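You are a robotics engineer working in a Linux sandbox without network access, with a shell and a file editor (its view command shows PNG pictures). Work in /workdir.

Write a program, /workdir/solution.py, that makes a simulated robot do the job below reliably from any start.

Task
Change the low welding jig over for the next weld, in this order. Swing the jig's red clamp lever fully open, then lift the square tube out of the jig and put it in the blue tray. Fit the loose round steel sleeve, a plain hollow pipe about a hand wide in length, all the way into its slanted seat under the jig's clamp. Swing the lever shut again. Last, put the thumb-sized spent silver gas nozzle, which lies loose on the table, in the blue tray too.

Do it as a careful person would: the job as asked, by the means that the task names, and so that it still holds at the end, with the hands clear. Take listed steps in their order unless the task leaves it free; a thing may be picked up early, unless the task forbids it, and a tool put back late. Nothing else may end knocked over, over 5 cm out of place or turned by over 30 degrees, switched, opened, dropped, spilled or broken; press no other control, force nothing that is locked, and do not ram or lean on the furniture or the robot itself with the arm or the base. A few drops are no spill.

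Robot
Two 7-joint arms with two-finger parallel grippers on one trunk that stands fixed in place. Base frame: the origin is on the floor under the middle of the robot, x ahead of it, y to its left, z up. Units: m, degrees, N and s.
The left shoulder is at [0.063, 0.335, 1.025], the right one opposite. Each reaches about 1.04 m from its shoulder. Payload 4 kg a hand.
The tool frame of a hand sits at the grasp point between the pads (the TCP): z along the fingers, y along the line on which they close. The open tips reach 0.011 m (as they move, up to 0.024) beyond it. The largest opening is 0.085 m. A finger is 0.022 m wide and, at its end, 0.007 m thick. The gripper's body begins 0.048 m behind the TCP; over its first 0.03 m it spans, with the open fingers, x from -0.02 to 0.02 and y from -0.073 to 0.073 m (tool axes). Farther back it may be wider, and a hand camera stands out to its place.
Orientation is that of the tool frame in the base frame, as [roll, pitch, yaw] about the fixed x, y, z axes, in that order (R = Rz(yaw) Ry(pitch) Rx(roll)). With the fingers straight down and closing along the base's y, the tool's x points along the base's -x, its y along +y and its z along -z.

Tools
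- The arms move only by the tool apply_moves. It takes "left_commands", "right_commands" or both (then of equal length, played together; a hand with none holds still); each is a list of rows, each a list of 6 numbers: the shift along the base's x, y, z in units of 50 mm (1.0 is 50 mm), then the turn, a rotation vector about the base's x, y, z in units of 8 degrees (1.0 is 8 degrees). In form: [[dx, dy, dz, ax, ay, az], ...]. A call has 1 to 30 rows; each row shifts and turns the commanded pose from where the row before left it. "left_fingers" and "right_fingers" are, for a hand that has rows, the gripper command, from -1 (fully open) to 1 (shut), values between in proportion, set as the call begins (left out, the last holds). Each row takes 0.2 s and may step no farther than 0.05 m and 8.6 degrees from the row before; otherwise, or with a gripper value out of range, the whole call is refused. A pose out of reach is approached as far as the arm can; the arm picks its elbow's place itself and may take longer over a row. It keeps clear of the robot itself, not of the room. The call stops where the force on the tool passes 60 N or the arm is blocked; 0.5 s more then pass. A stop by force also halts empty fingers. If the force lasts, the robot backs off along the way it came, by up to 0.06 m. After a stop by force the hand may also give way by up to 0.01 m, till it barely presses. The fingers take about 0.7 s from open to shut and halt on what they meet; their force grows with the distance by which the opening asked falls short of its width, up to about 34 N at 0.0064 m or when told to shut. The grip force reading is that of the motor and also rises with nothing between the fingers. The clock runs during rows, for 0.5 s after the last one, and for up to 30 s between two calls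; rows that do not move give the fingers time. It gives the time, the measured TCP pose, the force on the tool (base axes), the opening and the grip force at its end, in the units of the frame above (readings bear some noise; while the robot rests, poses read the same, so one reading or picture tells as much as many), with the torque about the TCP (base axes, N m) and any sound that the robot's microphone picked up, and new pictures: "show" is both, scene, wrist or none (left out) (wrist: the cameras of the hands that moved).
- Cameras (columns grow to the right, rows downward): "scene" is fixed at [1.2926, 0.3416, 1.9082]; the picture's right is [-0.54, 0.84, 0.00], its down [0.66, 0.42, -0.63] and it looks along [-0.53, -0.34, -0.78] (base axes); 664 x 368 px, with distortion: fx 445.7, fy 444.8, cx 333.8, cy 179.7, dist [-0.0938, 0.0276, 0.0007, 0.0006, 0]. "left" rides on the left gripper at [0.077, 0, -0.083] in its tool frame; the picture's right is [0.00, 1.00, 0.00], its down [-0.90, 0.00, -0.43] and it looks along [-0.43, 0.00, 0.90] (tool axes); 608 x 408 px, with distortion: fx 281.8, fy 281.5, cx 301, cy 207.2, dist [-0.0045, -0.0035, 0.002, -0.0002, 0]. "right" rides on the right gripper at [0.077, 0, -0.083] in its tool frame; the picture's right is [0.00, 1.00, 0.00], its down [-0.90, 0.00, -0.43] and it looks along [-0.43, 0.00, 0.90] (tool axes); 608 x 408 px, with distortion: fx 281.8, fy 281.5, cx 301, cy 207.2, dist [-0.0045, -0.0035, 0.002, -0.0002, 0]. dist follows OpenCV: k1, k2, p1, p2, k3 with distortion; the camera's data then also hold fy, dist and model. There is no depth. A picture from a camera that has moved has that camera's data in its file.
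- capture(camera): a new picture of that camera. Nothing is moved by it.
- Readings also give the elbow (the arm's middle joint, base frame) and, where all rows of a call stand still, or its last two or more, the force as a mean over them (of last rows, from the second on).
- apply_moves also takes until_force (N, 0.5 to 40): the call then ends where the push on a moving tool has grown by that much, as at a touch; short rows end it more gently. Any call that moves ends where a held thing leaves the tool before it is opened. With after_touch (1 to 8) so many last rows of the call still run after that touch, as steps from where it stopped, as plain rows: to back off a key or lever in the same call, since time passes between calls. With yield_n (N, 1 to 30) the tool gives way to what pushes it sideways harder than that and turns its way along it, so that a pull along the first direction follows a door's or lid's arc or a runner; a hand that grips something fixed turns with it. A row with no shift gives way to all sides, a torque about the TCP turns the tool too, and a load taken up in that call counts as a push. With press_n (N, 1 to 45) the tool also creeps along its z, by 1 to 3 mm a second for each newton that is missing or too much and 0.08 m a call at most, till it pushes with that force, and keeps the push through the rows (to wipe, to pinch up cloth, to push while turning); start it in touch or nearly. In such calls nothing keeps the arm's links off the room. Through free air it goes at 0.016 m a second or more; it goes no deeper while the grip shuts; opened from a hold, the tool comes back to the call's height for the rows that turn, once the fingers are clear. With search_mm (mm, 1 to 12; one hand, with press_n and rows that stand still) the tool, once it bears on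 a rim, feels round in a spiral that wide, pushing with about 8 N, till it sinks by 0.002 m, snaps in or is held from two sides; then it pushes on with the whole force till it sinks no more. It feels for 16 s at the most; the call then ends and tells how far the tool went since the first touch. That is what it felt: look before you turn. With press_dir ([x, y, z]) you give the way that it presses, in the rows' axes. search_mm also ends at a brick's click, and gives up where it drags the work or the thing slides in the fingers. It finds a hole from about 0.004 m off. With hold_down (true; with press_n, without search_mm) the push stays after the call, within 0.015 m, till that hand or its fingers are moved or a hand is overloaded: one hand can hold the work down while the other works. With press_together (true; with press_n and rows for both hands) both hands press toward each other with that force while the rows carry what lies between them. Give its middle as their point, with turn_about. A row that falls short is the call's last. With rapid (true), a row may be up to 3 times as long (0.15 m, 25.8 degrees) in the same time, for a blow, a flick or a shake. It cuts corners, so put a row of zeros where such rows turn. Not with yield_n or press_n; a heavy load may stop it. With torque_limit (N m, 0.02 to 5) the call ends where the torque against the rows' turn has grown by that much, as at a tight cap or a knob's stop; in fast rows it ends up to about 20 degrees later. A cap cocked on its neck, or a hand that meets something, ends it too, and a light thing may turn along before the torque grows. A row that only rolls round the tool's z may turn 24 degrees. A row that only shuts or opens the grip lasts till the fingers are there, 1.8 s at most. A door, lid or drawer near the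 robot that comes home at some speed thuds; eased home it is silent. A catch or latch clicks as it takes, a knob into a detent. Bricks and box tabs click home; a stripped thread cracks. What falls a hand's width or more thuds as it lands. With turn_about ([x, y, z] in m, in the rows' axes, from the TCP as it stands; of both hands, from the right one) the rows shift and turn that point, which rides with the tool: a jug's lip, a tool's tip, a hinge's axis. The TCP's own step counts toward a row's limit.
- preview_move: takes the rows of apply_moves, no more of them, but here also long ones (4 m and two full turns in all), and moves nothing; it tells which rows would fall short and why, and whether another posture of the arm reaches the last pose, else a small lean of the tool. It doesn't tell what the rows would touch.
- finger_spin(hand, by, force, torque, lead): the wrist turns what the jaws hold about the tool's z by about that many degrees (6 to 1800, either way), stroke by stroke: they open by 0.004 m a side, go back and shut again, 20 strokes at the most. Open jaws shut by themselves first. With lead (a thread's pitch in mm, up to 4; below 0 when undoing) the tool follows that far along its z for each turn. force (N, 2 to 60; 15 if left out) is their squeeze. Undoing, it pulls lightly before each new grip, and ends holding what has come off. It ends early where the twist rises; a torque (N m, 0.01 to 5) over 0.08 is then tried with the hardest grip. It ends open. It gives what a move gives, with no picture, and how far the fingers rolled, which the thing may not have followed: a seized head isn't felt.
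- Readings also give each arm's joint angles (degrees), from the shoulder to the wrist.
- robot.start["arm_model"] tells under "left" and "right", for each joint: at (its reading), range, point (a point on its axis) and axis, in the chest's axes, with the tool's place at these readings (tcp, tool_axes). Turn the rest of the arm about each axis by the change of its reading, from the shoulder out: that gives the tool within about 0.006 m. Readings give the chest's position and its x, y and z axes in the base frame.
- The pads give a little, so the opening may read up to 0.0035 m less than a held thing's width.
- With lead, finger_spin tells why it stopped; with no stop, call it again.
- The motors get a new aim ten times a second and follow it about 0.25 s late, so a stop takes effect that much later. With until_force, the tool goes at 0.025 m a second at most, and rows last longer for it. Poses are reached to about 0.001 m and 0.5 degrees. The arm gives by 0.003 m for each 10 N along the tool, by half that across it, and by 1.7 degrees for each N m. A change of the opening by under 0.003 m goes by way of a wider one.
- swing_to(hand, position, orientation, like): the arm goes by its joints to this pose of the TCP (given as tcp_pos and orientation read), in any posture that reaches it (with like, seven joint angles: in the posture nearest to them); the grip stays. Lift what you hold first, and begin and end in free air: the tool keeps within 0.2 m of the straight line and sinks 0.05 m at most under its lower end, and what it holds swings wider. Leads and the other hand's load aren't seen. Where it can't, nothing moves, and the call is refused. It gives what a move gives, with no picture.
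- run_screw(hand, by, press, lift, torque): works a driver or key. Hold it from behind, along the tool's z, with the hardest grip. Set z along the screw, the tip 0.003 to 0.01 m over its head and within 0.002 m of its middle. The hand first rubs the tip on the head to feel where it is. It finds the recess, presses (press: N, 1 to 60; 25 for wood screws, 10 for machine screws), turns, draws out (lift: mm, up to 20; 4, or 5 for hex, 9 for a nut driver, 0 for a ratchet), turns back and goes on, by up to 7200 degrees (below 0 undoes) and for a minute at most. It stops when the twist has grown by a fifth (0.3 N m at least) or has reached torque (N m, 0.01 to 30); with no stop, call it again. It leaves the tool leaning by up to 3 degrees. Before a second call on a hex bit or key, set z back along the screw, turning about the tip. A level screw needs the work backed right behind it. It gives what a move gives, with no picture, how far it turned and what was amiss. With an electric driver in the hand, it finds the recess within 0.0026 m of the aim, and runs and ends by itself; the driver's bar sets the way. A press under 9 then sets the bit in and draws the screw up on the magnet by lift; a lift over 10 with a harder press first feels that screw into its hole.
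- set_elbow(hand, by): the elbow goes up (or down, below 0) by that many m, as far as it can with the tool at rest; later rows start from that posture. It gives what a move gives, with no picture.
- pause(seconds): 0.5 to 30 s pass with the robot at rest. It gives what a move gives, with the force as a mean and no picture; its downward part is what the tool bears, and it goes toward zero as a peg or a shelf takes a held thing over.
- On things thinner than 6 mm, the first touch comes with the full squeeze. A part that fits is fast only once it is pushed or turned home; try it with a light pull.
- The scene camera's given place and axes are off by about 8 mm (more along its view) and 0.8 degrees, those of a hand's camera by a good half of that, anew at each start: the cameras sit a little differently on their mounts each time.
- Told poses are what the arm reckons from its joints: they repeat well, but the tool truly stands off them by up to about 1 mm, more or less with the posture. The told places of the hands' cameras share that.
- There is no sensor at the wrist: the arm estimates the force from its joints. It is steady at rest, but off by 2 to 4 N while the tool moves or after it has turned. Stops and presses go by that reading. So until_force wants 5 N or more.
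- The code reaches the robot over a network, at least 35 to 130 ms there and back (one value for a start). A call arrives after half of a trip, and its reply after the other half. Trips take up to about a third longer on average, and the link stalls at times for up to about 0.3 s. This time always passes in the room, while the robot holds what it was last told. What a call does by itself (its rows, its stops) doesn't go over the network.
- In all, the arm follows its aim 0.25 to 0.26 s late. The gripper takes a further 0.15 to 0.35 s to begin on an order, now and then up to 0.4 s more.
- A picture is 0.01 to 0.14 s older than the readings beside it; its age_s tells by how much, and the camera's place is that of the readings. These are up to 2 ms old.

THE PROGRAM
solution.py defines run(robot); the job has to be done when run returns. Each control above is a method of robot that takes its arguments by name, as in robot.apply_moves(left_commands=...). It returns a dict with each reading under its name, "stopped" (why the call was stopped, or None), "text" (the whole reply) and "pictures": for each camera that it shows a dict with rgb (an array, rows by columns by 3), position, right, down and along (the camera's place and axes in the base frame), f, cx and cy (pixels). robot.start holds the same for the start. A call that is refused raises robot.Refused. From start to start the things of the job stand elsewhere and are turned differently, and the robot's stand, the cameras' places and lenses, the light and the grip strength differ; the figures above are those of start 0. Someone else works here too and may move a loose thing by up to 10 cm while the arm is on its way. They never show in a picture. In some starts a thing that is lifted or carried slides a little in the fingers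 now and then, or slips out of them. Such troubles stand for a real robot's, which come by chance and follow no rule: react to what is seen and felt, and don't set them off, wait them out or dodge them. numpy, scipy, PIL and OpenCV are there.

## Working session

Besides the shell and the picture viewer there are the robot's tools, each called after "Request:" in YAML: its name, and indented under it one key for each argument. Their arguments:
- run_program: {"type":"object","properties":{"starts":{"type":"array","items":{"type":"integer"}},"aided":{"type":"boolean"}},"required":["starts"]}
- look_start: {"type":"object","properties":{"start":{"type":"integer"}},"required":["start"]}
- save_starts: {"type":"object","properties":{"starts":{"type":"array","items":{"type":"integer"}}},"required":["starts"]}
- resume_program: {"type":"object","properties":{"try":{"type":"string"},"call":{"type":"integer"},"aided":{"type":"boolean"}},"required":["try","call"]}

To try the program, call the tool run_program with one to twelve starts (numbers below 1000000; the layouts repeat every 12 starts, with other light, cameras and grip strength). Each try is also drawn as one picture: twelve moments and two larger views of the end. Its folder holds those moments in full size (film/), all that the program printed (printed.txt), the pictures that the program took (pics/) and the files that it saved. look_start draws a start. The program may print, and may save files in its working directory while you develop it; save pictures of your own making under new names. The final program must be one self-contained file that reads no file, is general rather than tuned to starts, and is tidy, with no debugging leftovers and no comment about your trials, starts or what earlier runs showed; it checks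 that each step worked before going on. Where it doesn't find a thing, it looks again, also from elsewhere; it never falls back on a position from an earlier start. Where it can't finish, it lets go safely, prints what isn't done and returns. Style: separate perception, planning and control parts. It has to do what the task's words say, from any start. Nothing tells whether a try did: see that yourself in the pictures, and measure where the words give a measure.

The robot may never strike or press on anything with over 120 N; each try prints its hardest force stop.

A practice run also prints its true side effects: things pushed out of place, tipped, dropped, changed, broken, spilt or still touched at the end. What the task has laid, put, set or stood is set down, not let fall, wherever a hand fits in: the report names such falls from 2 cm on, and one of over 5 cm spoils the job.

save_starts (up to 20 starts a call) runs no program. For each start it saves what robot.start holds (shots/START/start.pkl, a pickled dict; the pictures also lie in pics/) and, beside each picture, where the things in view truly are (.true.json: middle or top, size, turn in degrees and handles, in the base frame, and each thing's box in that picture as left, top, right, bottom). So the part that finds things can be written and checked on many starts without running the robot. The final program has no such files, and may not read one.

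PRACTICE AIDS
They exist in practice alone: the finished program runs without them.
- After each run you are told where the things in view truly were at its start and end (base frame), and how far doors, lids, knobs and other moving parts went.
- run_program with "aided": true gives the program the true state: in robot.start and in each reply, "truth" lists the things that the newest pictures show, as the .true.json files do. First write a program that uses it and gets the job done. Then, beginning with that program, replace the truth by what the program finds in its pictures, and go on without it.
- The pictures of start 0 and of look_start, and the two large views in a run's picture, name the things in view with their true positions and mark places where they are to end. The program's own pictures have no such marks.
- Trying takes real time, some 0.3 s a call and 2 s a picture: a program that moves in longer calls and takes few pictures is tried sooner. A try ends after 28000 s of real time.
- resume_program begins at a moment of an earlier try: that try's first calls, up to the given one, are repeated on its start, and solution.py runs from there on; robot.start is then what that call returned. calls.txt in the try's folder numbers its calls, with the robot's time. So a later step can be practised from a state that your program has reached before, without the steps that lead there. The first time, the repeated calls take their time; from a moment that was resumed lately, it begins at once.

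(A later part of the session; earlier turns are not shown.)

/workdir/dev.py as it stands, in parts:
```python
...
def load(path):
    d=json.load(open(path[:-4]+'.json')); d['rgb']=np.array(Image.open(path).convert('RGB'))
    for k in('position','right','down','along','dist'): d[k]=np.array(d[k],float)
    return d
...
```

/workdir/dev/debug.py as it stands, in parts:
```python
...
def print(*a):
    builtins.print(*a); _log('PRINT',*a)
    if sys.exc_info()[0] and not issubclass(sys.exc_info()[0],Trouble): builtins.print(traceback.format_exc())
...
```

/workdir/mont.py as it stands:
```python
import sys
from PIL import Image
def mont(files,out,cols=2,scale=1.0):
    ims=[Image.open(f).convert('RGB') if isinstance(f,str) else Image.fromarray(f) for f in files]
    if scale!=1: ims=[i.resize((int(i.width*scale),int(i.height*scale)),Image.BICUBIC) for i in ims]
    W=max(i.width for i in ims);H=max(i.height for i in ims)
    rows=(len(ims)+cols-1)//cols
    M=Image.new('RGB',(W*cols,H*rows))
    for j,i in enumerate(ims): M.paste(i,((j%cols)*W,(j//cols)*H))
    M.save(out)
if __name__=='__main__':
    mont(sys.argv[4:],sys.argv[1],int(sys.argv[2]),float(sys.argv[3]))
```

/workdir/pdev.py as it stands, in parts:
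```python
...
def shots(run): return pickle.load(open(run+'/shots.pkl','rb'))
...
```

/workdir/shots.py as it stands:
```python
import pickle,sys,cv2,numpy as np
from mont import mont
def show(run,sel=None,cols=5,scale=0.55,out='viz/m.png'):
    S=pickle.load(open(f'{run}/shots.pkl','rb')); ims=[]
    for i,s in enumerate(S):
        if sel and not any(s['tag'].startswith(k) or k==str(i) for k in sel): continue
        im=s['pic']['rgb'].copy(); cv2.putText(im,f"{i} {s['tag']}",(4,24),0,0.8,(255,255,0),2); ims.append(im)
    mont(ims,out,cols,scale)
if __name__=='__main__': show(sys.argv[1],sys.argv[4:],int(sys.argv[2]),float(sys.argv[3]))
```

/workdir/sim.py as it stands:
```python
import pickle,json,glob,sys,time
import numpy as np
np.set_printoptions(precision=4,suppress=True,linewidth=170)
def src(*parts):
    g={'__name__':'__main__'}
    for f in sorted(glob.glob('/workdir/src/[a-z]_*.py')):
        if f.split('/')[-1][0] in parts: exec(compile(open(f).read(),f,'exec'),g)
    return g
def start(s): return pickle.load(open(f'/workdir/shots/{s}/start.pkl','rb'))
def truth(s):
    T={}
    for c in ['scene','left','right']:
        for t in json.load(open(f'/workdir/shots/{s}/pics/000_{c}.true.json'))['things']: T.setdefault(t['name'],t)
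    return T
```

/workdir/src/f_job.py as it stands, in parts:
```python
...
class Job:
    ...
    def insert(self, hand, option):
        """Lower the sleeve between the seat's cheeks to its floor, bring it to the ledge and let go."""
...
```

View /workdir/viz/m.png

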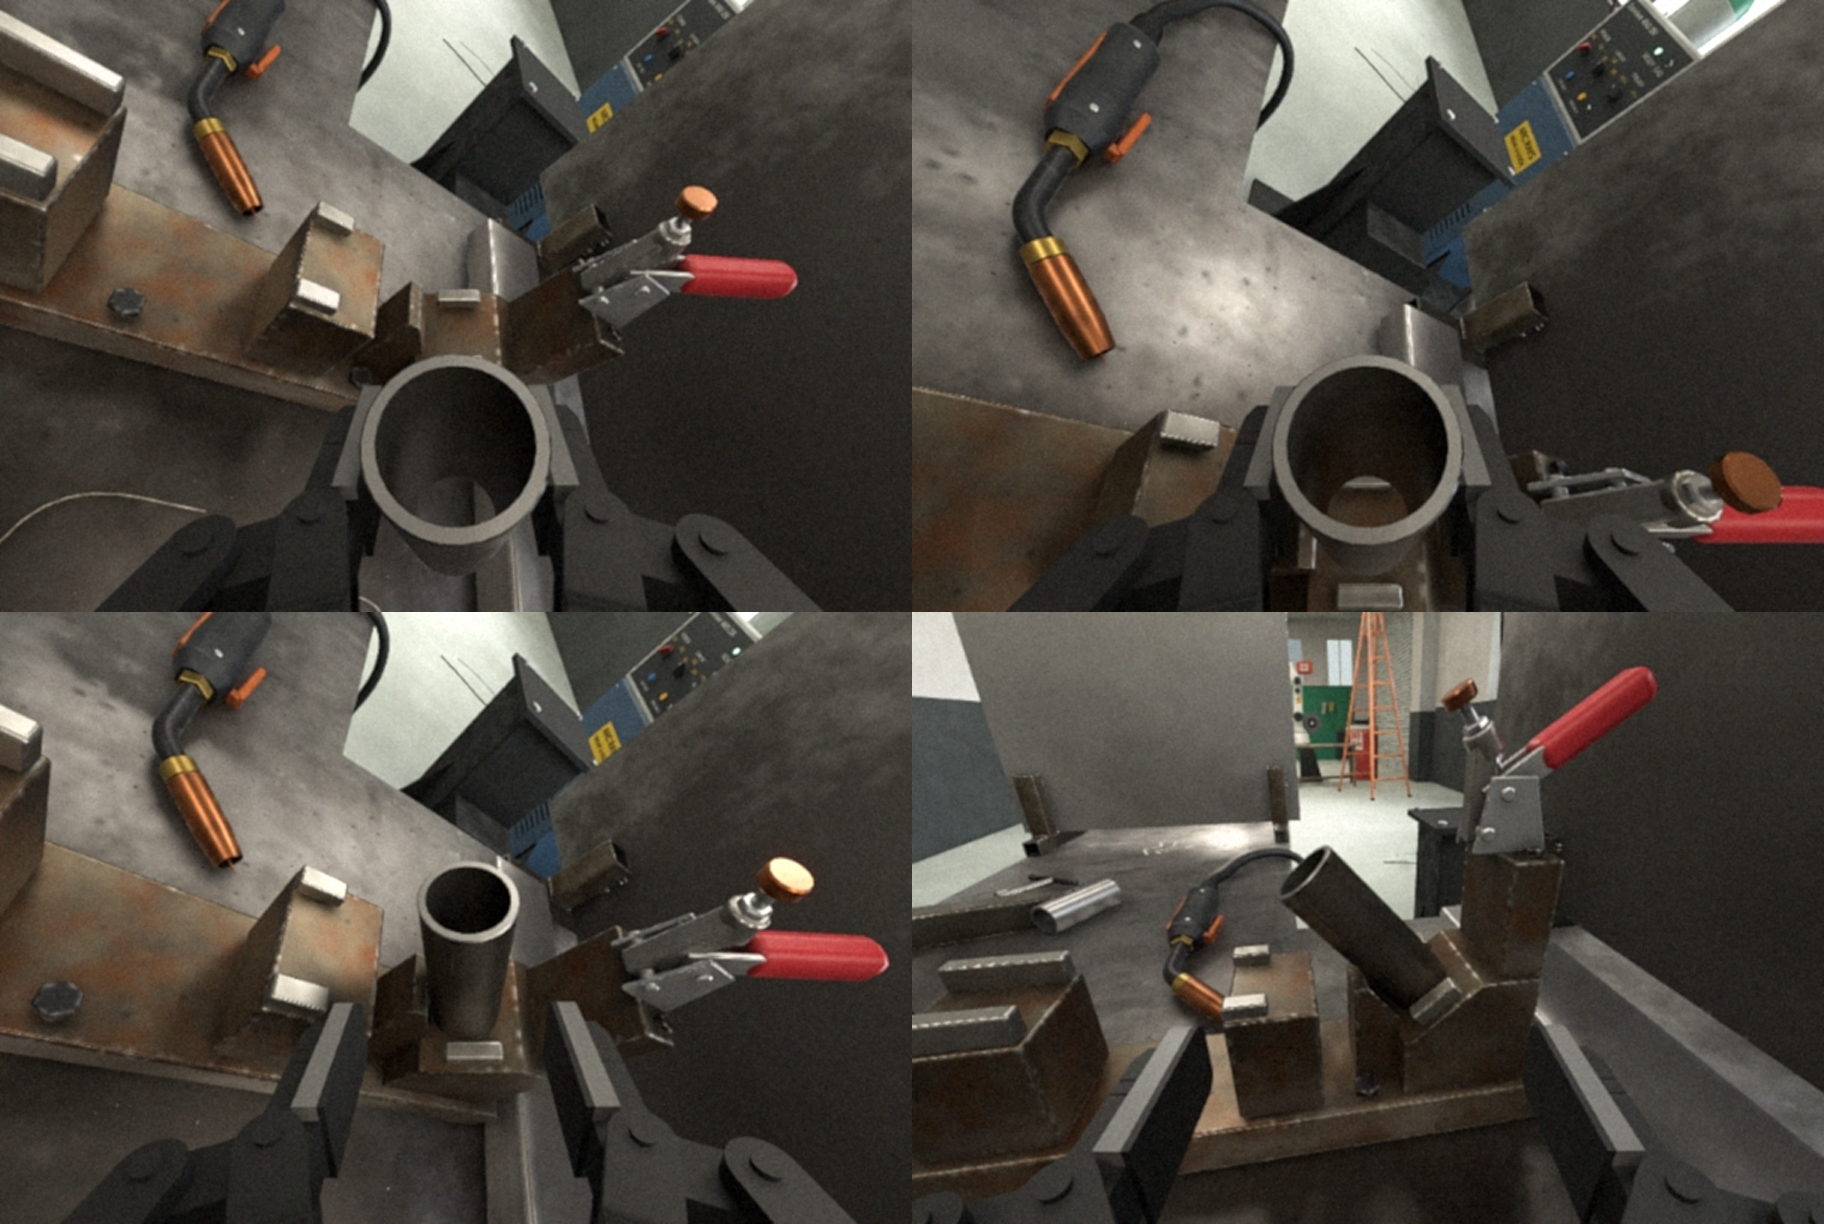

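```bash
cd /workdir && cat > ins.py <<'E'
import sys,re,glob,json,numpy as np
from scipy.spatial.transform import Rotation as R
sys.path.insert(0,'.')
num=lambda l:[float(x) for x in re.findall(r'-?\d+\.\d+',l)]
def truejig(n):
    for f in glob.glob(f'shots/{n%12}/**/*scene*.true.json',recursive=True):
        d=json.load(open(f)); d=d if isinstance(d,list) else d.get('things',d)
        for t in d:
            if t['name']=='jig clamp lever': return np.array(t['centre'])
a=np.radians(40.7); axis=np.array([0,np.sin(a),np.cos(a)]); down=np.array([0,np.cos(a),-np.sin(a)])
for run in sorted(sum((glob.glob(f'runs/{a}*') for a in sys.argv[1:]),[])):
    try: L=open(run+'/log.txt').read().split('\n')
    except: continue
    n=int(run.split('start')[1]); tj=truejig(n); seat=np.array([tj[0],tj[1]+0.0345,0.705+0.0797])
    sj=[num(l)[:3] for l in L if '= survey_jig' in l]
    err=(np.array(sj[0])-[tj[0],tj[1],0.705])*1000 if sj else 0
    out=[];prev=''
    for l in L:
        if '= sleeve_in_hand' in l: h=num(l)[:6]; foot=np.array(h[:3])-0.05*np.array(h[3:])
        if 'insert/feel' in l and 'insert/feel' not in prev:
            v=num(l); M=R.from_euler('xyz',v[4:7],degrees=True).as_matrix(); p=np.array(v[1:4])+M@foot-seat; ax=M@np.array(h[3:])
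            out.append(f"[x{p[0]*1000:+.1f} d{p@down*1000:+.1f} h{p@axis*1000:+.1f} tilt{np.degrees(ax[0]):+.1f},{np.degrees(ax@down):+.1f}]")
        prev=l
    print(run[5:],np.round(err,1),' '.join(out))
E
ls shots/0 shots/0/pics | head -20; python ins.py 005 006 007 008 009
```

```text
shots/0:
pics
start.pkl

shots/0/pics:
000_left.json
000_left.png
000_left.true.json
000_right.json
000_right.png
000_right.true.json
000_scene.json
000_scene.png
000_scene.true.json
005_start1 0 
005_start2 0 
005_start3 0 
005_start5 0 
005_start6 0 
005_start7 0 
006_start10 0 
006_start11 0 
006_start12 0 
006_start13 0 
006_start14 0 
006_start15 0 
006_start16 0 
006_start6 0 
006_start8 0 
006_start9 0 
007_start0 [-0.4  1.2 -0.5] [x-1.2 d-2.3 h+1.6 tilt+0.1,-0.1]
007_start8 [ 0.4 -0.7  0. ] [x+1.0 d-4.7 h+2.1 tilt-0.1,+0.0] [x+0.0 d-1.1 h+2.4 tilt-0.1,+0.7]
008_start21 [-0.1 -1.  -0.1] [x+0.6 d-6.0 h+1.3 tilt-0.4,+0.2]
008_start22 [-0.2 -1.3 -0.3] [x-0.0 d-4.6 h+1.9 tilt+0.0,-0.4]
008_start23 [-0.1 -1.3  0.8] [x+0.6 d-5.1 h+1.4 tilt-0.1,+0.1]
008_start24 [ 1.4 -0.7  0.3] [x+3.0 d-5.1 h+11.5 tilt-0.3,+0.1] [x+3.9 d-5.0 h+11.6 tilt+0.1,-0.1] [x-0.7 d-4.1 h+2.7 tilt-0.2,+0.1]
008_start25 [-0.2 -1.1 -0.4] [x+1.0 d-5.1 h+1.7 tilt-0.0,+0.3]
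008_start26 [1.2 0.1 0.3] [x+2.3 d-4.5 h+2.4 tilt-0.3,-0.3]
008_start27 [ 1.5 -0.6 -1.2] [x+1.6 d-3.3 h+1.8 tilt-0.4,-0.1]
008_start28 [-0.3 -0.9 -0.3] [x-0.3 d-4.1 h+1.8 tilt-0.2,-0.1]
008_start29 [ 0.4 -1.   0.5] [x+0.9 d-5.0 h+1.9 tilt+0.0,-0.2]
008_start30 [ 0.2 -0.6  0.2] [x+0.3 d-4.7 h+1.8 tilt-0.0,-0.1]
008_start31 [ 0.3 -0.7  0.3] [x+1.3 d-5.1 h+2.0 tilt+0.0,-0.1]
008_start32 [0.1 0.3 0.6] [x+0.3 d-4.5 h+2.4 tilt-0.1,-0.0]
009_start0 [-0.6  0.9 -0.7] 
009_start1 [-0.3 -0.5 -1.2] [x+0.8 d-2.3 h+10.1 tilt-0.3,-0.4] [x-2.2 d-3.6 h+1.2 tilt+0.0,-0.1]
009_start10 [ 0.3  1.  -0.4] [x+0.4 d-3.4 h+2.2 tilt+0.2,+0.3]
009_start11 [-0.2 -0.6 -0.3] [x+0.9 d-4.2 h+1.7 tilt-0.2,-0.2]
009_start2 [ 0.3 -0.3  0.5] 
009_start3 [-0.6 -0.8  0.1] [x+0.5 d-4.1 h+0.3 tilt-0.3,-0.2]
009_start4 [0.2 0.2 0.3] [x+0.0 d-3.8 h+1.7 tilt-0.3,-0.1]
009_start5 [0.3 0.  0.6] [x+1.1 d-4.0 h+2.7 tilt-0.3,+0.0]
009_start6 [-1.6 -0.3 -0.8] [x-0.9 d-3.6 h+0.3 tilt-0.1,+0.0]
009_start7 [0.4 0.2 0.4] [x+0.5 d-3.3 h+1.6 tilt-0.3,-0.4]
009_start8 [ 0.4 -0.6  0.4] [x+1.2 d-4.7 h+10.8 tilt-0.3,-0.2] [x-1.3 d-4.5 h+2.1 tilt+0.1,-0.1]
009_start9 [-0.4 -0.8  0.7] [x+0.7 d-5.1 h+9.9 tilt-0.5,+0.1] [x-2.3 d-5.0 h+10.4 tilt-0.2,-0.2] [x+3.8 d-4.9 h+10.1 tilt-0.3,-0.1] [x-4.9 d-5.6 h+9.7 tilt-0.2,+0.1] [x+4.7 d-4.6 h+10.2 tilt+0.1,-0.1] [x+0.3 d-4.4 h+1.3 tilt+0.2,-0.4]
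```

```bash
cd /workdir && grep -n -A400 "FAULT" runs/009_start2/log.txt | grep -v "go/swing\|= rank\|joint_way" | cut -c1-330 | head -60; python - <<'E'
import pickle,cv2,numpy as np
S=pickle.load(open('runs/009_start2/shots.pkl','rb'))
print(len(S))
E
python shots.py runs/009_start2 3 1.0 23 24 25 26 27 28
```

```text
154:FAULT let fall sleeve
155-fit_sleeve/insert l t 234.7 [0.8871, -0.0061, 0.886] [120.3, -41.0, 48.6] F [0.9, -2.3, 0.5] w 0.0851 q [19, 63, -7, 69, -13, -21, -28]  
156-fit_sleeve/insert l t 236.7 [0.8869, -0.006, 0.8872] [120.3, -41.0, 48.6] F [1.6, -1.5, 0.7] w 0.0 q [19, 63, -7, 69, -13, -21, -28]  
157-fit_sleeve/insert l t 237.8 [0.8869, -0.006, 0.887] [120.4, -41.0, 48.6] F [1.4, -1.9, -0.5] w 0.0 q [19, 63, -7, 69, -13, -21, -28]  
158-PRINT Trouble with 'fit the sleeve into its seat': the sleeve left the fingers
159-get_clear/get_clear/fingers l t 239.1 [0.8871, -0.007, 0.8866] [120.4, -41.0, 48.6] F [-0.5, -1.4, -0.8] w 0.0198 q [20, 63, -7, 69, -13, -21, -28]  
160-get_clear/get_clear/feel l t 243.5 [0.8093, 0.0223, 0.9207] [120.3, -41.0, 48.6] F [1.2, -0.3, -0.2] w 0.0198 q [18, 52, -10, 90, -11, -30, -29]  
163-fit_sleeve/locate/seek/look_at_jig/look/begin/go/fingers l t 245.9 [0.8094, 0.0222, 0.9203] [120.4, -41.0, 48.6] F [-0.5, -0.8, -0.2] w 0.0851 q [18, 52, -10, 90, -11, -30, -29]  
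165-shot 23 left fit_sleeve/locate/seek/look_at_jig/look
169-shot 24 left fit_sleeve/locate/seek/look_at_jig/look
170-  = sleeve_at_seat None 0.2s
175-shot 25 left fit_sleeve/locate/seek/look_out/look
176-  = find_loose ((0.421, [[0.7492, -0.0561, 0.724] z[-0.489, 0.873, 0.0] yaw0.0]), (0.394, [[0.7369, -0.1891, 0.724] z[1.0, -0.001, 0.0] yaw0.0]), (0.391, [[0.735, -0.2103, 0.724] z[1.0, 0.017, 0.0] yaw0.0]), (0.383, [[0.8613, -0.029, 0.724] z[-0.0, 1.0, 0.0] yaw0.0])) 5.5s
180-shot 26 left fit_sleeve/locate/seek/look_out/look
181-  = find_loose ((0.389, [[0.7483, -0.066, 0.7241] z[-0.528, 0.849, 0.0] yaw0.0]), (0.182, [[0.7356, -0.0757, 0.7238] z[-0.811, 0.585, 0.0] yaw0.0]), (0.175, [[0.7346, -0.0769, 0.7555] z[0.0, 0.0, 1.0] yaw0.0]), (0.170, [[0.7616, -0.0514, 0.724] z[-0.749, 0.662, 0.0] yaw0.0])) 0.7s
182-  = find_aslant (0.327, [[0.7556, -0.0579, 0.7289] z[-0.464, 0.809, -0.362] yaw119.2]) 1.1s
183-  = pin_down None 1.7s
187-shot 27 left fit_sleeve/locate/seek/look_out/look
188-  = find_loose ((0.345, [[0.8613, -0.0092, 0.7239] z[-0.002, 1.0, 0.0] yaw0.0]), (0.231, [[0.8915, -0.019, 0.724] z[1.0, 0.008, 0.0] yaw0.0]), (0.200, [[0.8913, -0.0562, 0.724] z[1.0, 0.026, 0.0] yaw0.0]), (0.177, [[0.8915, 0.0011, 0.724] z[-0.99, 0.144, 0.0] yaw0.0])) 0.9s
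189-  = find_aslant (0.380, [[0.8612, -0.0294, 0.726] z[0.01, 0.989, -0.15] yaw90.8]) 1.2s
190-  = pin_down None 2.1s
194-shot 28 left fit_sleeve/locate/seek/look_out/look
195-  = find_loose ((0.346, [[0.8991, 0.1699, 0.724] z[-0.041, 0.999, 0.0] yaw0.0]), (0.339, [[0.8786, 0.1683, 0.724] z[-0.008, 1.0, 0.0] yaw0.0]), (0.335, [[0.8789, -0.0123, 0.724] z[1.0, 0.015, 0.0] yaw0.0]), (0.333, [[1.1751, 0.1016, 0.724] z[1.0, -0.01, 0.0] yaw0.0])) 6.0s
199-shot 29 left fit_sleeve/locate/seek/look_out/look
200-  = find_loose ((0.203, [[0.9001, 0.1686, 0.724] z[0.012, 1.0, 0.0] yaw0.0]), (0.190, [[0.9138, 0.1453, 0.7239] z[0.069, 0.998, 0.0] yaw0.0]), (0.177, [[0.8963, 0.1422, 0.724] z[0.995, 0.097, 0.0] yaw0.0]), (0.174, [[0.8788, 0.1589, 0.7555] z[0.0, 0.0, 1.0] yaw0.0])) 0.7s
201-  = find_aslant (0.323, [[0.882, 0.1572, 0.8191] z[-0.051, 0.993, 0.106] yaw-88.0]) 0.9s
202-  = pin_down None 1.6s
206-shot 30 left fit_sleeve/locate/seek/look_out/look
207-  = find_loose ((0.192, [[0.8635, 0.1386, 0.7239] z[0.098, 0.995, 0.0] yaw0.0]), (0.182, [[0.8789, 0.1615, 0.7555] z[0.0, 0.0, 1.0] yaw0.0]), (0.173, [[0.881, 0.1588, 0.7241] z[0.155, 0.988, 0.0] yaw0.0]), (0.168, [[0.897, 0.1394, 0.7239] z[1.0, 0.013, 0.0] yaw0.0])) 0.6s
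208-  = find_aslant (0.314, [[0.8825, 0.1573, 0.8193] z[-0.011, 0.991, 0.132] yaw-89.6]) 0.8s
209-  = pin_down None 1.4s
213-shot 31 left fit_sleeve/locate/seek/look_out/look
214-  = find_loose ((0.406, [[0.9332, 0.1624, 0.7241] z[-0.012, 1.0, 0.0] yaw0.0]), (0.371, [[0.8979, 0.2672, 0.724] z[0.995, 0.101, 0.0] yaw0.0]), (0.332, [[0.9647, 0.1668, 0.724] z[-0.181, 0.984, 0.0] yaw0.0]), (0.314, [[0.7533, -0.063, 0.724] z[-0.59, 0.808, 0.0] yaw0.0])) 6.4s
219-shot 32 left fit_sleeve/locate/seek/look_out/look
220-  = find_loose ((0.198, [[0.9321, 0.1449, 0.7241] z[0.032, 0.999, 0.0] yaw0.0]), (0.193, [[0.9325, 0.1629, 0.724] z[0.012, 1.0, 0.0] yaw0.0]), (0.174, [[0.9635, 0.1629, 0.7241] z[0.138, 0.99, 0.0] yaw0.0]), (0.158, [[0.9465, 0.1917, 0.7556] z[0.0, 0.0, 1.0] yaw0.0])) 0.8s
221-  = find_aslant (0.363, [[0.9038, 0.1375, 0.7874] z[0.004, 1.0, -0.013] yaw91.3]) 1.2s
222-  = pin_down None 2.0s
227-shot 33 left fit_sleeve/locate/seek/look_out/look
228-  = find_loose ((0.401, [[0.754, 0.2953, 0.724] z[0.566, 0.824, 0.0] yaw0.0]), (0.370, [[0.8979, 0.2674, 0.7241] z[0.995, 0.103, 0.0] yaw0.0]), (0.368, [[0.7025, 0.2873, 0.724] z[0.585, 0.811, 0.0] yaw0.0]), (0.363, [[0.9051, 0.3375, 0.724] z[0.553, 0.833, 0.0] yaw0.0])) 5.9s
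232-shot 34 left fit_sleeve/locate/seek/look_out/look
233-  = find_loose ((0.427, [[0.4508, 0.1109, 0.724] z[0.008, 1.0, 0.0] yaw0.0]), (0.372, [[0.4531, 0.1335, 0.724] z[0.048, 0.999, 0.0] yaw0.0]), (0.369, [[0.721, 0.2439, 0.724] z[0.997, 0.081, 0.0] yaw0.0]), (0.356, [[0.4395, -0.0137, 0.724] z[1.0, 0.004, 0.0] yaw0.0])) 6.3s
238-shot 35 left fit_sleeve/locate/seek/look_out/look
239-  = find_loose ((0.335, [[0.4394, -0.0136, 0.7239] z[1.0, 0.004, 0.0] yaw0.0]), (0.187, [[0.4096, -0.0364, 0.724] z[0.015, 1.0, 0.0] yaw0.0]), (0.182, [[0.4397, 0.0038, 0.724] z[-0.986, 0.165, 0.0] yaw0.0]), (0.170, [[0.4468, -0.036, 0.724] z[0.092, 0.996, 0.0] yaw0.0])) 0.6s
240-  = find_aslant (0.333, [[0.4313, -0.01, 0.7319] z[0.999, -0.009, -0.041] yaw-0.3]) 1.1s
241-  = pin_down None 1.7s
245-shot 36 left fit_sleeve/locate/seek/look_out/look
246-  = find_loose ((0.299, [[0.4509, 0.1108, 0.724] z[0.013, 1.0, 0.0] yaw0.0]), (0.212, [[0.4558, 0.1396, 0.7241] z[0.168, 0.986, 0.0] yaw0.0]), (0.168, [[0.423, 0.1109, 0.724] z[-0.997, 0.078, 0.0] yaw0.0]), (0.156, [[0.4582, 0.0914, 0.7239] z[0.227, 0.974, 0.0] yaw0.0])) 0.6s
247-  = find_aslant (0.387, [[0.4561, 0.1217, 0.7473] z[0.012, 1.0, 0.021] yaw-91.0]) 1.0s
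248-  = pin_down None 1.6s
254-shot 37 left fit_sleeve/locate/seek/look_out/look
255-  = find_loose ((0.371, [[0.4349, -0.3372, 0.724] z[1.0, 0.007, 0.0] yaw0.0]), (0.370, [[0.7013, -0.0769, 0.724] z[-0.496, 0.868, 0.0] yaw0.0]), (0.354, [[0.7238, -0.227, 0.724] z[-0.004, 1.0, 0.0] yaw0.0]), (0.330, [[0.3623, -0.1885, 0.724] z[-0.002, 1.0, 0.0] yaw0.0])) 7.3s
259-shot 38 left fit_sleeve/locate/seek/look_out/look
260-  = find_loose ((0.330, [[0.4355, -0.3372, 0.724] z[1.0, 0.005, 0.0] yaw0.0]), (0.097, [[0.4035, -0.3337, 0.724] z[-0.124, 0.992, 0.0] yaw0.0]), (0.083, [[0.4646, -0.3189, 0.724] z[-0.918, 0.397, 0.0] yaw0.0]), (0.073, [[0.4045, -0.3034, 0.7239] z[0.145, 0.989, 0.0] yaw0.0])) 0.5s
261-  = find_aslant (0.328, [[0.4315, -0.3375, 0.7231] z[1.0, -0.0, -0.028] yaw-0.1]) 0.7s
262-  = pin_down None 1.2s
266-shot 39 left fit_sleeve/locate/seek/look_out/look
267-  = find_loose ((0.266, [[0.7291, -0.064, 0.724] z[-0.519, 0.854, 0.0] yaw0.0]), (0.130, [[0.6964, -0.0492, 0.724] z[0.925, 0.379, 0.0] yaw0.0]), (0.124, [[0.7013, -0.0693, 0.724] z[-0.723, 0.691, 0.0] yaw0.0]), (0.123, [[0.7232, -0.0571, 0.7554] z[0.0, 0.0, 1.0] yaw0.0])) 0.6s
268-  = find_aslant (0.232, [[0.7098, -0.0766, 0.7226] z[-0.482, 0.848, -0.221] yaw119.8]) 0.9s
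269-  = pin_down None 1.4s
273-shot 40 left fit_sleeve/locate/seek/look_out/look
63
```

View /workdir/viz/m.png

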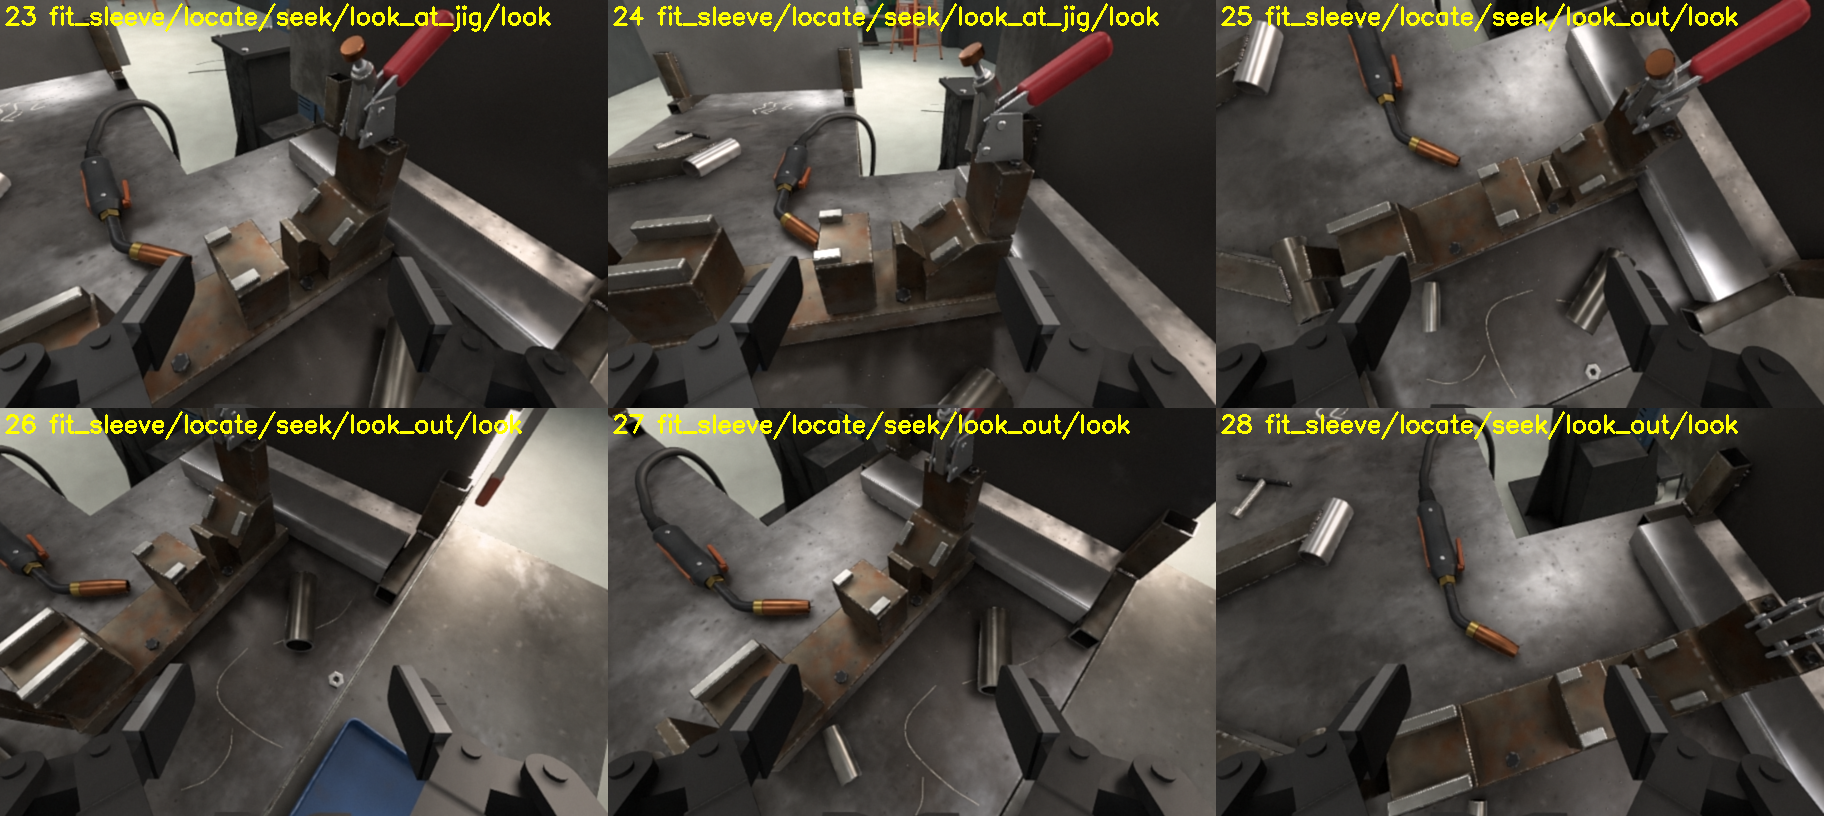

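```bash
cd /workdir && grep -A400 "FAULT" runs/009_start1/log.txt | grep -v "go/swing\|joint_way" | cut -c1-250 | head -75; sed -n 1,40p pdev.py
```

```text
FAULT let fall sleeve
fit_sleeve/insert l t 241.6 [0.5248, -0.0608, 0.8611] [134.1, -55.0, 20.6] F [-1.1, -0.9, -1.7] w 0.0853 q [49, 49, 2, 129, -16, -64, -28]  
fit_sleeve/insert l t 243.4 [0.5248, -0.0609, 0.8613] [134.1, -55.0, 20.6] F [-1.4, -0.5, -1.8] w 0.0 q [49, 49, 2, 129, -16, -64, -28]  
fit_sleeve/insert l t 244.4 [0.5248, -0.0609, 0.8613] [134.1, -55.0, 20.6] F [-1.3, -0.7, -1.9] w 0.0 q [49, 49, 2, 129, -16, -64, -28]  
PRINT Trouble with 'fit the sleeve into its seat': the sleeve left the fingers
get_clear/get_clear/fingers l t 245.8 [0.5248, -0.0609, 0.8612] [134.1, -55.0, 20.6] F [-1.4, -0.8, -2.1] w 0.0201 q [49, 49, 2, 129, -16, -64, -28]  
get_clear/get_clear/feel l t 250.2 [0.4545, -0.0192, 0.8978] [134.0, -55.0, 20.6] F [0.4, -1.5, -0.1] w 0.0201 q [54, 43, 1, 143, -21, -72, -30]  
  = rank 500 (0.288, opt0.00) 0.1s
fit_sleeve/locate/seek/look_out/look/begin/go/fingers l t 252.1 [0.4548, -0.0192, 0.8976] [134.1, -55.0, 20.6] F [0.3, -1.4, 0.1] w 0.0853 q [54, 43, 1, 143, -21, -72, -30]  
shot 22 left fit_sleeve/locate/seek/look_out/look
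  = find_loose ((0.379, [[0.4594, 0.1148, 0.7223] z[0.481, 0.877, 0.0] yaw0.0]), (0.370, [[0.4085, 0.1475, 0.7223] z[-0.91, 0.414, 0.0] yaw0.0]), (0.358, [[0.4451, 0.1212, 0.7223] z[0.33, 0.944, 0.0] yaw0.0]), (0.336, [[0.5233, -0.1461, 0.7222] z[0.0
  = rank 269 (2.714, opt2.00) 0.0s
shot 23 left fit_sleeve/locate/seek/look_out/look
  = find_loose ((0.386, [[0.4468, 0.1199, 0.7226] z[0.316, 0.949, 0.0] yaw0.0]), (0.225, [[0.452, 0.1343, 0.7223] z[0.092, 0.996, 0.0] yaw0.0]), (0.162, [[0.4879, 0.1442, 0.7223] z[-0.982, 0.187, 0.0] yaw0.0]), (0.159, [[0.4351, 0.1354, 0.7223] z[0.5
  = find_aslant (0.313, [[0.4487, 0.115, 0.7206] z[0.462, 0.871, -0.169] yaw61.3]) 1.3s
  = pin_down None 1.9s
  = rank 252 (2.281, opt2.00) 0.1s
shot 24 left fit_sleeve/locate/seek/look_out/look
  = find_loose ((0.351, [[0.4449, 0.1207, 0.7224] z[0.311, 0.95, 0.0] yaw0.0]), (0.212, [[0.4526, 0.1355, 0.7223] z[0.093, 0.996, 0.0] yaw0.0]), (0.177, [[0.4209, 0.1502, 0.7223] z[0.999, -0.054, 0.0] yaw0.0]), (0.164, [[0.4344, 0.1382, 0.7222] z[0.6
  = find_aslant (0.412, [[0.4453, 0.1202, 0.726] z[0.321, 0.947, -0.012] yaw79.8]) 1.5s
  = pin_down None 2.4s
  = rank 500 (0.461, opt0.00) 0.2s
shot 25 left fit_sleeve/locate/seek/look_out/look
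  = find_loose ((0.495, [[0.8191, 0.2127, 0.7223] z[-0.015, 1.0, 0.0] yaw0.0]), (0.455, [[0.4437, 0.1205, 0.7222] z[0.316, 0.949, 0.0] yaw0.0]), (0.410, [[0.7465, 0.3163, 0.7223] z[0.995, 0.098, 0.0] yaw0.0]), (0.405, [[0.782, 0.2105, 0.7223] z[-0.01
  = rank 253 (2.692, opt2.00) 0.0s
shot 26 left fit_sleeve/locate/seek/look_out/look
  = find_loose ((0.364, [[0.4437, 0.1205, 0.7223] z[0.316, 0.949, 0.0] yaw0.0]), (0.242, [[0.4512, 0.1362, 0.7223] z[0.084, 0.996, 0.0] yaw0.0]), (0.148, [[0.4139, 0.1241, 0.7222] z[1.0, -0.017, 0.0] yaw0.0]), (0.143, [[0.4195, 0.0888, 0.7223] z[-0.0
  = find_aslant (0.420, [[0.445, 0.1211, 0.7266] z[0.315, 0.949, -0.015] yaw62.5]) 0.9s
  = pin_down None 1.4s
  = rank 293 (2.254, opt1.80) 0.1s
shot 27 left fit_sleeve/locate/seek/look_out/look
  = find_loose ((0.202, [[0.4771, 0.0889, 0.7222] z[0.004, 1.0, 0.0] yaw0.0]), (0.197, [[0.4607, 0.0928, 0.7221] z[0.341, 0.94, 0.0] yaw0.0]), (0.134, [[0.4807, 0.0461, 0.7222] z[-0.16, 0.987, 0.0] yaw0.0]), (0.111, [[0.4821, 0.067, 0.7221] z[-0.934,
  = find_aslant (0.272, [[0.4774, 0.074, 0.721] z[0.042, 0.977, -0.207] yaw87.7]) 0.8s
  = pin_down None 1.3s
  = rank 500 (0.479, opt0.00) 0.1s
shot 28 left fit_sleeve/locate/seek/look_out/look
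  = find_loose ((0.383, [[0.2125, -0.0672, 0.7222] z[-0.003, 1.0, 0.0] yaw0.0]), (0.360, [[0.5719, -0.1778, 0.7223] z[0.0, 1.0, 0.0] yaw0.0]), (0.358, [[0.2858, -0.288, 0.7222] z[1.0, 0.006, 0.0] yaw0.0]), (0.352, [[0.2126, -0.0938, 0.7223] z[-0.006,
  = rank 223 (2.718, opt2.00) 0.0s
shot 29 left fit_sleeve/locate/seek/look_out/look
  = find_loose ((0.279, [[0.2123, -0.067, 0.7221] z[-0.011, 1.0, 0.0] yaw0.0]), (0.143, [[0.1843, -0.0991, 0.7222] z[1.0, 0.027, 0.0] yaw0.0]), (0.127, [[0.2078, -0.0521, 0.7537] z[0.0, 0.0, 1.0] yaw0.0]), (0.119, [[0.1854, -0.0769, 0.7222] z[-0.997,
  = find_aslant (0.282, [[0.2269, -0.0649, 0.7892] z[-0.01, 0.999, -0.039] yaw89.7]) 0.9s
  = pin_down None 1.6s
  = rank 335 (1.623, opt1.20) 0.0s
shot 30 left fit_sleeve/locate/seek/look_out/look
  = find_loose ((0.395, [[0.2834, -0.2881, 0.7222] z[1.0, 0.002, 0.0] yaw0.0]), (0.091, [[0.2828, -0.2681, 0.7223] z[0.901, 0.435, 0.0] yaw0.0]), (0.090, [[0.2534, -0.32, 0.7223] z[-0.107, 0.994, 0.0] yaw0.0]), (0.072, [[0.3017, -0.2909, 0.7222] z[0.
  = find_aslant (0.387, [[0.2834, -0.2884, 0.7219] z[0.999, -0.015, -0.03] yaw-1.5]) 1.0s
  = pin_down None 1.7s
  = rank 500 (1.507, opt1.25) 0.2s
shot 31 left fit_sleeve/locate/seek/look_out/look
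  = find_loose ((0.525, [[0.1682, 0.2978, 0.7223] z[0.009, 1.0, 0.0] yaw0.0]), (0.505, [[0.4457, 0.1212, 0.7224] z[0.31, 0.951, 0.0] yaw0.0]), (0.459, [[0.3632, 0.2936, 0.7223] z[0.093, 0.996, 0.0] yaw0.0]), (0.437, [[0.1652, 0.2645, 0.7223] z[0.085,
  = rank 304 (2.706, opt2.00) 0.1s
shot 32 left fit_sleeve/locate/seek/look_out/look
  = find_loose ((0.431, [[0.4452, 0.1192, 0.7227] z[0.31, 0.951, 0.0] yaw0.0]), (0.281, [[0.4459, 0.1366, 0.7224] z[0.157, 0.988, 0.0] yaw0.0]), (0.174, [[0.4765, 0.1268, 0.7223] z[0.013, 1.0, 0.0] yaw0.0]), (0.161, [[0.4197, 0.151, 0.7224] z[-0.985,
  = find_aslant (0.458, [[0.4456, 0.1219, 0.7264] z[0.308, 0.951, 0.013] yaw-111.3]) 1.2s
  = pin_down [[0.4456, 0.1219, 0.7264] z[0.308, 0.951, 0.013] yaw-111.3] 2.0s
  = rank 320 (1.333, opt0.00) 1.6s
fit_sleeve/pick/begin/go/fingers l t 363.7 [0.3602, 0.3445, 0.9541] [-179.8, -65.6, -69.4] F [0.2, 1.6, 0.2] w 0.0701 q [-94, 52, -61, 125, -23, 50, 125]  
shot 33 left fit_sleeve/pick/make_sure
  = is_still_at True 0.1s
fit_sleeve/pick/reach/feel l t 377.6 [0.4346, 0.092, 0.7353] [-179.8, 30.9, -107.9] F [0.3, -2.2, 2.6] w 0.0701 q [39, 57, -18, 94, 48, 62, 22]  
fit_sleeve/pick/reach/settle/move l t 378.4 [0.436, 0.0913, 0.7359] [-179.7, 30.9, -107.9] F [0.2, -1.2, 1.5] w 0.0701 q [39, 56, -18, 93, 48, 62, 22]  
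fit_sleeve/pick/reach/settle/move l t 379.2 [0.436, 0.0913, 0.7348] [179.7, 30.7, -108.2] F [0.1, -2.5, 1.9] w 0.0701 q [38, 57, -19, 93, 47, 62, 22]  
fit_sleeve/pick/reach/settle/move l t 379.9 [0.4358, 0.0926, 0.7354] [179.7, 30.8, -108.2] F [0.6, -3.0, 1.2] w 0.0701 q [38, 57, -18, 93, 47, 62, 22]  
fit_sleeve/pick/grip/fingers l t 381.5 [0.4356, 0.0924, 0.7355] [-179.8, 30.4, -107.6] F [0.1, -1.5, 0.9] w 0.0369 q [38, 56, -18, 94, 47, 62, 22]  
fit_sleeve/pick/carry/move l t 383.5 [0.4359, 0.0912, 0.7856] [-180.0, 30.9, -108.2] F [0.5, -1.6, -1.1] w 0.0369 q [38, 51, -20, 93, 45, 67, 26]  
fit_sleeve/pick/carry/move l t 384.3 [0.4359, 0.093, 0.7844] [-180.0, 30.8, -107.7] F [-0.4, -1.8, -0.2] w 0.0369 q [38, 51, -20, 93, 45, 66, 26]  
shot 34 left fit_sleeve/insert/measured
  = sleeve_in_hand [[-0.0184, -0.0001, 0.0235] z[0.861, 0.002, -0.509] yaw179.9] 0.8s
fit_sleeve/insert/carry/move l t 391.8 [0.5643, 0.0595, 0.8619] [158.7, -44.0, -6.0] F [-0.1, -6.6, -0.7] w 0.0369 q [16, 36, -9, 125, 10, -28, -18]  
fit_sleeve/insert/carry/move l t 394.4 [0.6082, 0.0488, 0.8886] [120.1, -41.2, 48.5] F [-1.8, -5.1, 0.0] w 0.0369 q [23, 47, -13, 128, -16, -65, -33]  
shot 35 left fit_sleeve/insert/measured
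  = sleeve_in_hand [[-0.0189, -0.0001, 0.0241] z[0.861, 0.003, -0.508] yaw179.8] 0.9s
fit_sleeve/insert/carry/move l t 397.2 [0.7246, 0.046, 0.8879] [120.2, -40.8, 47.9] F [-2.2, -6.3, -1.0] w 0.0369 q [16, 50, -12, 108, -8, -47, -32]  
shot 36 left fit_sleeve/insert/measured
  = sleeve_in_hand [[-0.0189, -0.0002, 0.024] z[0.862, 0.003, -0.508] yaw179.6] 0.9s
import pickle,glob,cv2
from sim import *
from mont import mont
g=src('a','b','c'); globals().update({k:v for k,v in g.items() if not k.startswith('__')})
RUNS=sorted(glob.glob('runs/00[56]*'))
def shots(run): return pickle.load(open(run+'/shots.pkl','rb'))
def view(s,mounts): return View(s['pic'],s['camera'],mounts,s['width'] if s['camera']!='scene' else None)
def tagged(S,tag,mounts,cam=None): return [view(s,mounts) for s in S if s['tag']==tag and cam in(None,s['camera'])]
def tr(s,name):
    for t in s['truth']:
        if t['name']==name: return t
def true_jig(S): return pose(np.array(next(tr(s,'jig clamp lever') for s in S if tr(s,'jig clamp lever'))['pivot'])-LEVER_PIVOT)
def yaw(T): return np.degrees(np.arctan2(T[1,0],T[0,0]))
def draw(v,items,s=2,crop=None):
    im=cv2.resize((255*v.rgb**0.7*np.where(v.usable,1,0.5)[...,None]+np.where(v.usable,0,40)[...,None]*np.array([1,0,1])).astype('uint8'),None,fx=s,fy=s,interpolation=cv2.INTER_CUBIC)
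    for k,(model,at) in enumerate(items):
        _,u,t=v.trace(model,inverse(v.at)@at)
        for a,b in zip(u,t):
            if np.abs(a).max()<2000: cv2.line(im,tuple((((a-1.2*b)+.5)*s*16-8).astype(int)),tuple((((a+1.2*b)+.5)*s*16-8).astype(int)),(0,255,0) if k==0 else (255,60,60),1,cv2.LINE_AA,4)
    if crop:
        c=(v.project(items[0][1][:3,3])*s).astype(int); im=np.pad(im,((crop,crop),(crop,crop),(0,0))); c=np.clip(c,0,[im.shape[1]-2*crop,im.shape[0]-2*crop]); im=im[c[1]:c[1]+2*crop,c[0]:c[0]+2*crop]
    return im
```

```bash
cd /workdir && grep -A400 "FAULT" runs/009_start4/log.txt | grep -v "go/swing\|joint_way" | cut -c1-330 | head -50
```

```text
FAULT let fall square tube
stow_tube/stow l t 179.9 [0.657, 0.1418, 0.8463] [-116.9, 1.4, -92.2] F [1.2, 1.2, 0.3] w 0.0851 q [46, 52, 24, 122, -22, -48, 76]  
stow_tube/stow l t 182.4 [0.657, 0.1419, 0.8461] [-116.9, 1.4, -92.2] F [1.7, 0.8, -0.2] w 0.0 q [46, 52, 24, 122, -22, -48, 76]  
stow_tube/stow l t 183.5 [0.657, 0.1419, 0.8461] [-116.9, 1.5, -92.2] F [1.6, 0.6, -0.4] w 0.0 q [46, 52, 24, 122, -22, -48, 76]  
PRINT Trouble with 'put the square tube in the tray': the square tube left the fingers
get_clear/get_clear/fingers l t 184.8 [0.657, 0.1419, 0.8461] [-116.9, 1.4, -92.2] F [1.7, 0.5, -0.2] w 0.02 q [46, 52, 24, 122, -22, -48, 76]  
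get_clear/get_clear/feel l t 189.1 [0.577, 0.1436, 0.8865] [-116.9, 1.4, -92.2] F [-2.3, 1.2, 0.8] w 0.02 q [54, 43, 25, 135, -27, -51, 77]  
  = rank 500 (0.257, opt0.00) 0.2s
stow_tube/stow/locate/seek/look_out/look/begin/go/fingers l t 191.2 [0.577, 0.1437, 0.8867] [-116.9, 1.4, -92.2] F [-2.5, 0.5, 0.0] w 0.0851 q [54, 43, 25, 135, -27, -51, 77]  
shot 16 left stow_tube/stow/locate/seek/look_out/look
  = find_loose ((0.552, [[0.6609, 0.1322, 0.7252] z[-0.046, 0.999, 0.0] yaw0.0]), (0.529, [[0.7213, 0.3767, 0.7253] z[0.557, 0.831, 0.0] yaw0.0]), (0.510, [[0.6179, 0.1499, 0.7254] z[-0.003, 1.0, 0.0] yaw0.0]), (0.505, [[0.6602, 0.1319, 0.7252] z[-0.057, 0.998, 0.0] yaw0.0])) 5.5s
  = rank 500 (0.895, opt0.00) 0.2s
shot 17 left stow_tube/stow/locate/seek/look_out/look
  = find_loose ((0.564, [[0.6622, 0.131, 0.7254] z[-0.052, 0.999, 0.0] yaw0.0]), (0.438, [[0.6607, 0.1322, 0.7253] z[-0.088, 0.996, 0.0] yaw0.0]), (0.182, [[0.675, 0.1378, 0.7253] z[0.147, 0.989, 0.0] yaw0.0]), (0.145, [[0.632, 0.1322, 0.7252] z[0.193, 0.981, 0.0] yaw0.0])) 0.6s
  = pin_down [[0.6622, 0.131, 0.7254] z[-0.052, 0.999, 0.0] yaw0.0] 0.6s
  = rank 303 (0.562, opt0.00) 0.7s
stow_tube/stow/pick/begin/go/fingers l t 209.9 [0.553, 0.2346, 0.8501] [-179.9, -65.4, -43.7] F [-2.0, 1.5, 2.3] w 0.0664 q [-61, 79, -64, 132, 8, -24, 79]  
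shot 18 left stow_tube/stow/pick/make_sure
  = is_still_at True 0.1s
stow_tube/stow/pick/reach/feel l t 221.1 [0.6615, 0.1387, 0.7324] [-179.8, 0.0, -87.0] F [1.1, -1.2, 0.5] w 0.0664 q [18, 62, 2, 63, -2, 55, 71]  
stow_tube/stow/pick/grip/fingers l t 222.6 [0.6616, 0.1392, 0.7322] [-179.9, -0.1, -87.0] F [0.8, -0.9, -0.6] w 0.04 q [18, 62, 2, 63, -2, 55, 71]  
stow_tube/stow/pick/carry/move l t 224.9 [0.6618, 0.1391, 0.803] [-179.8, 0.0, -87.0] F [0.6, -0.5, -4.7] w 0.04 q [18, 56, 2, 61, -2, 62, 70]  
stow_tube/stow/pick/carry/move l t 225.8 [0.662, 0.1386, 0.8015] [179.7, 0.0, -87.0] F [1.4, -0.4, -4.7] w 0.04 q [18, 57, 2, 60, -2, 63, 70]  
stow_tube/stow/carry/move l t 228.4 [0.4884, 0.1963, 0.8073] [-179.9, 0.2, -98.7] F [0.4, -0.7, -5.0] w 0.04 q [16, 37, -2, 104, 2, 39, 80]  
shot 19 left stow_tube/stow
shot 20 right stow_tube/stow
  = find_tray [[0.4383, 0.203, 0.7053] z[0.0, 0.0, 1.0] yaw81.4] 4.0s
stow_tube/stow/set_down/move l t 233.8 [0.4888, 0.1944, 0.7608] [179.8, -0.2, -99.2] F [1.4, 0.2, -5.4] w 0.04 q [16, 42, -2, 106, 2, 32, 80]  
stow_tube/stow/set_down/feel l t 237.1 [0.4886, 0.1953, 0.7386] [-180.0, 0.5, -99.1] F [-0.3, 1.3, -4.9] w 0.04 q [18, 45, 0, 106, 1, 29, 80] stopped in row 14 (left hand): the force on the tool changed by as much as was asked; the commanded pose now l 
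stow_tube/stow/set_down/fingers l t 238.6 [0.4891, 0.1946, 0.7384] [-179.9, 0.1, -99.2] F [-0.8, 0.6, 0.4] w 0.0596 q [17, 45, -1, 106, 1, 29, 81]  
stow_tube/stow/leave/move l t 241.0 [0.4881, 0.1953, 0.8369] [-179.8, 0.1, -99.2] F [0.2, -0.9, -0.3] w 0.0596 q [16, 34, -2, 103, 2, 43, 80]  
  = rank 500 (0.885, opt0.60) 0.2s
stow_tube/stow/look_out/look/begin/go/fingers l t 242.7 [0.4881, 0.1953, 0.8367] [-179.9, 0.1, -99.2] F [0.1, -1.1, 0.1] w 0.0851 q [16, 34, -2, 103, 2, 43, 80]  
shot 21 left stow_tube/stow/look_out/look
  = find_loose ((0.544, [[0.5725, 0.1869, 0.7293] z[0.141, 0.99, 0.0] yaw0.0]), (0.536, [[0.5709, 0.1718, 0.7293] z[0.142, 0.99, 0.0] yaw0.0]), (0.533, [[0.5746, 0.2023, 0.7293] z[0.14, 0.99, 0.0] yaw0.0]), (0.497, [[0.5647, 0.1335, 0.7293] z[0.14, 0.99, 0.0] yaw0.0])) 2.2s
PRINT Trouble with 'put the square tube in the tray': the square tube doesn't show in the tray
  = rank 500 (0.683, opt0.60) 0.1s
shot 22 left stow_tube/stow/locate/seek/look_out/look
  = find_loose ((0.584, [[0.4894, 0.1885, 0.7253] z[0.155, 0.988, 0.0] yaw0.0]), (0.518, [[0.5742, 0.189, 0.7253] z[0.138, 0.99, 0.0] yaw0.0]), (0.510, [[0.5754, 0.1975, 0.7253] z[0.138, 0.99, 0.0] yaw0.0]), (0.502, [[0.486, 0.172, 0.7253] z[0.139, 0.99, 0.0] yaw0.0])) 4.5s
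  = rank 500 (1.595, opt0.60) 0.1s
shot 23 left stow_tube/stow/locate/seek/look_out/look
  = find_loose ((0.650, [[0.4892, 0.188, 0.7249] z[0.147, 0.989, 0.0] yaw0.0]), (0.483, [[0.4904, 0.1886, 0.7253] z[0.192, 0.981, 0.0] yaw0.0]), (0.248, [[0.5002, 0.2042, 0.7253] z[0.286, 0.958, 0.0] yaw0.0]), (0.197, [[0.5091, 0.1869, 0.7253] z[-0.046, 0.999, 0.0] yaw0.0])) 0.6s
  = pin_down [[0.4892, 0.188, 0.7249] z[0.147, 0.989, 0.0] yaw0.0] 0.6s
  = rank 394 (0.958, opt0.00) 2.0s
fit_sleeve/pick/begin/go/fingers l t 267.4 [0.4119, 0.3158, 0.8503] [-179.9, -65.3, -59.0] F [1.5, -0.4, 0.0] w 0.0704 q [-90, 79, -65, 131, 7, 16, 100]  
shot 24 left fit_sleeve/pick/make_sure
  = is_still_at True 0.1s
fit_sleeve/pick/reach/feel l t 275.6 [0.4515, -0.0564, 0.7816] [-179.9, -60.0, -90.2] F [-0.1, 0.3, 0.8] w 0.0704 q [-21, 82, -61, 111, 6, 1, 87]  
fit_sleeve/pick/reach/settle/move l t 276.4 [0.4522, -0.057, 0.7815] [-179.8, -60.0, -90.2] F [-0.1, -0.4, -0.2] w 0.0704 q [-21, 82, -61, 111, 6, 1, 87]  
fit_sleeve/pick/reach/settle/move l t 277.1 [0.4504, -0.0568, 0.7817] [-179.8, -60.0, -90.2] F [0.1, -0.2, -0.9] w 0.0704 q [-21, 82, -61, 111, 7, 1, 87]  
```

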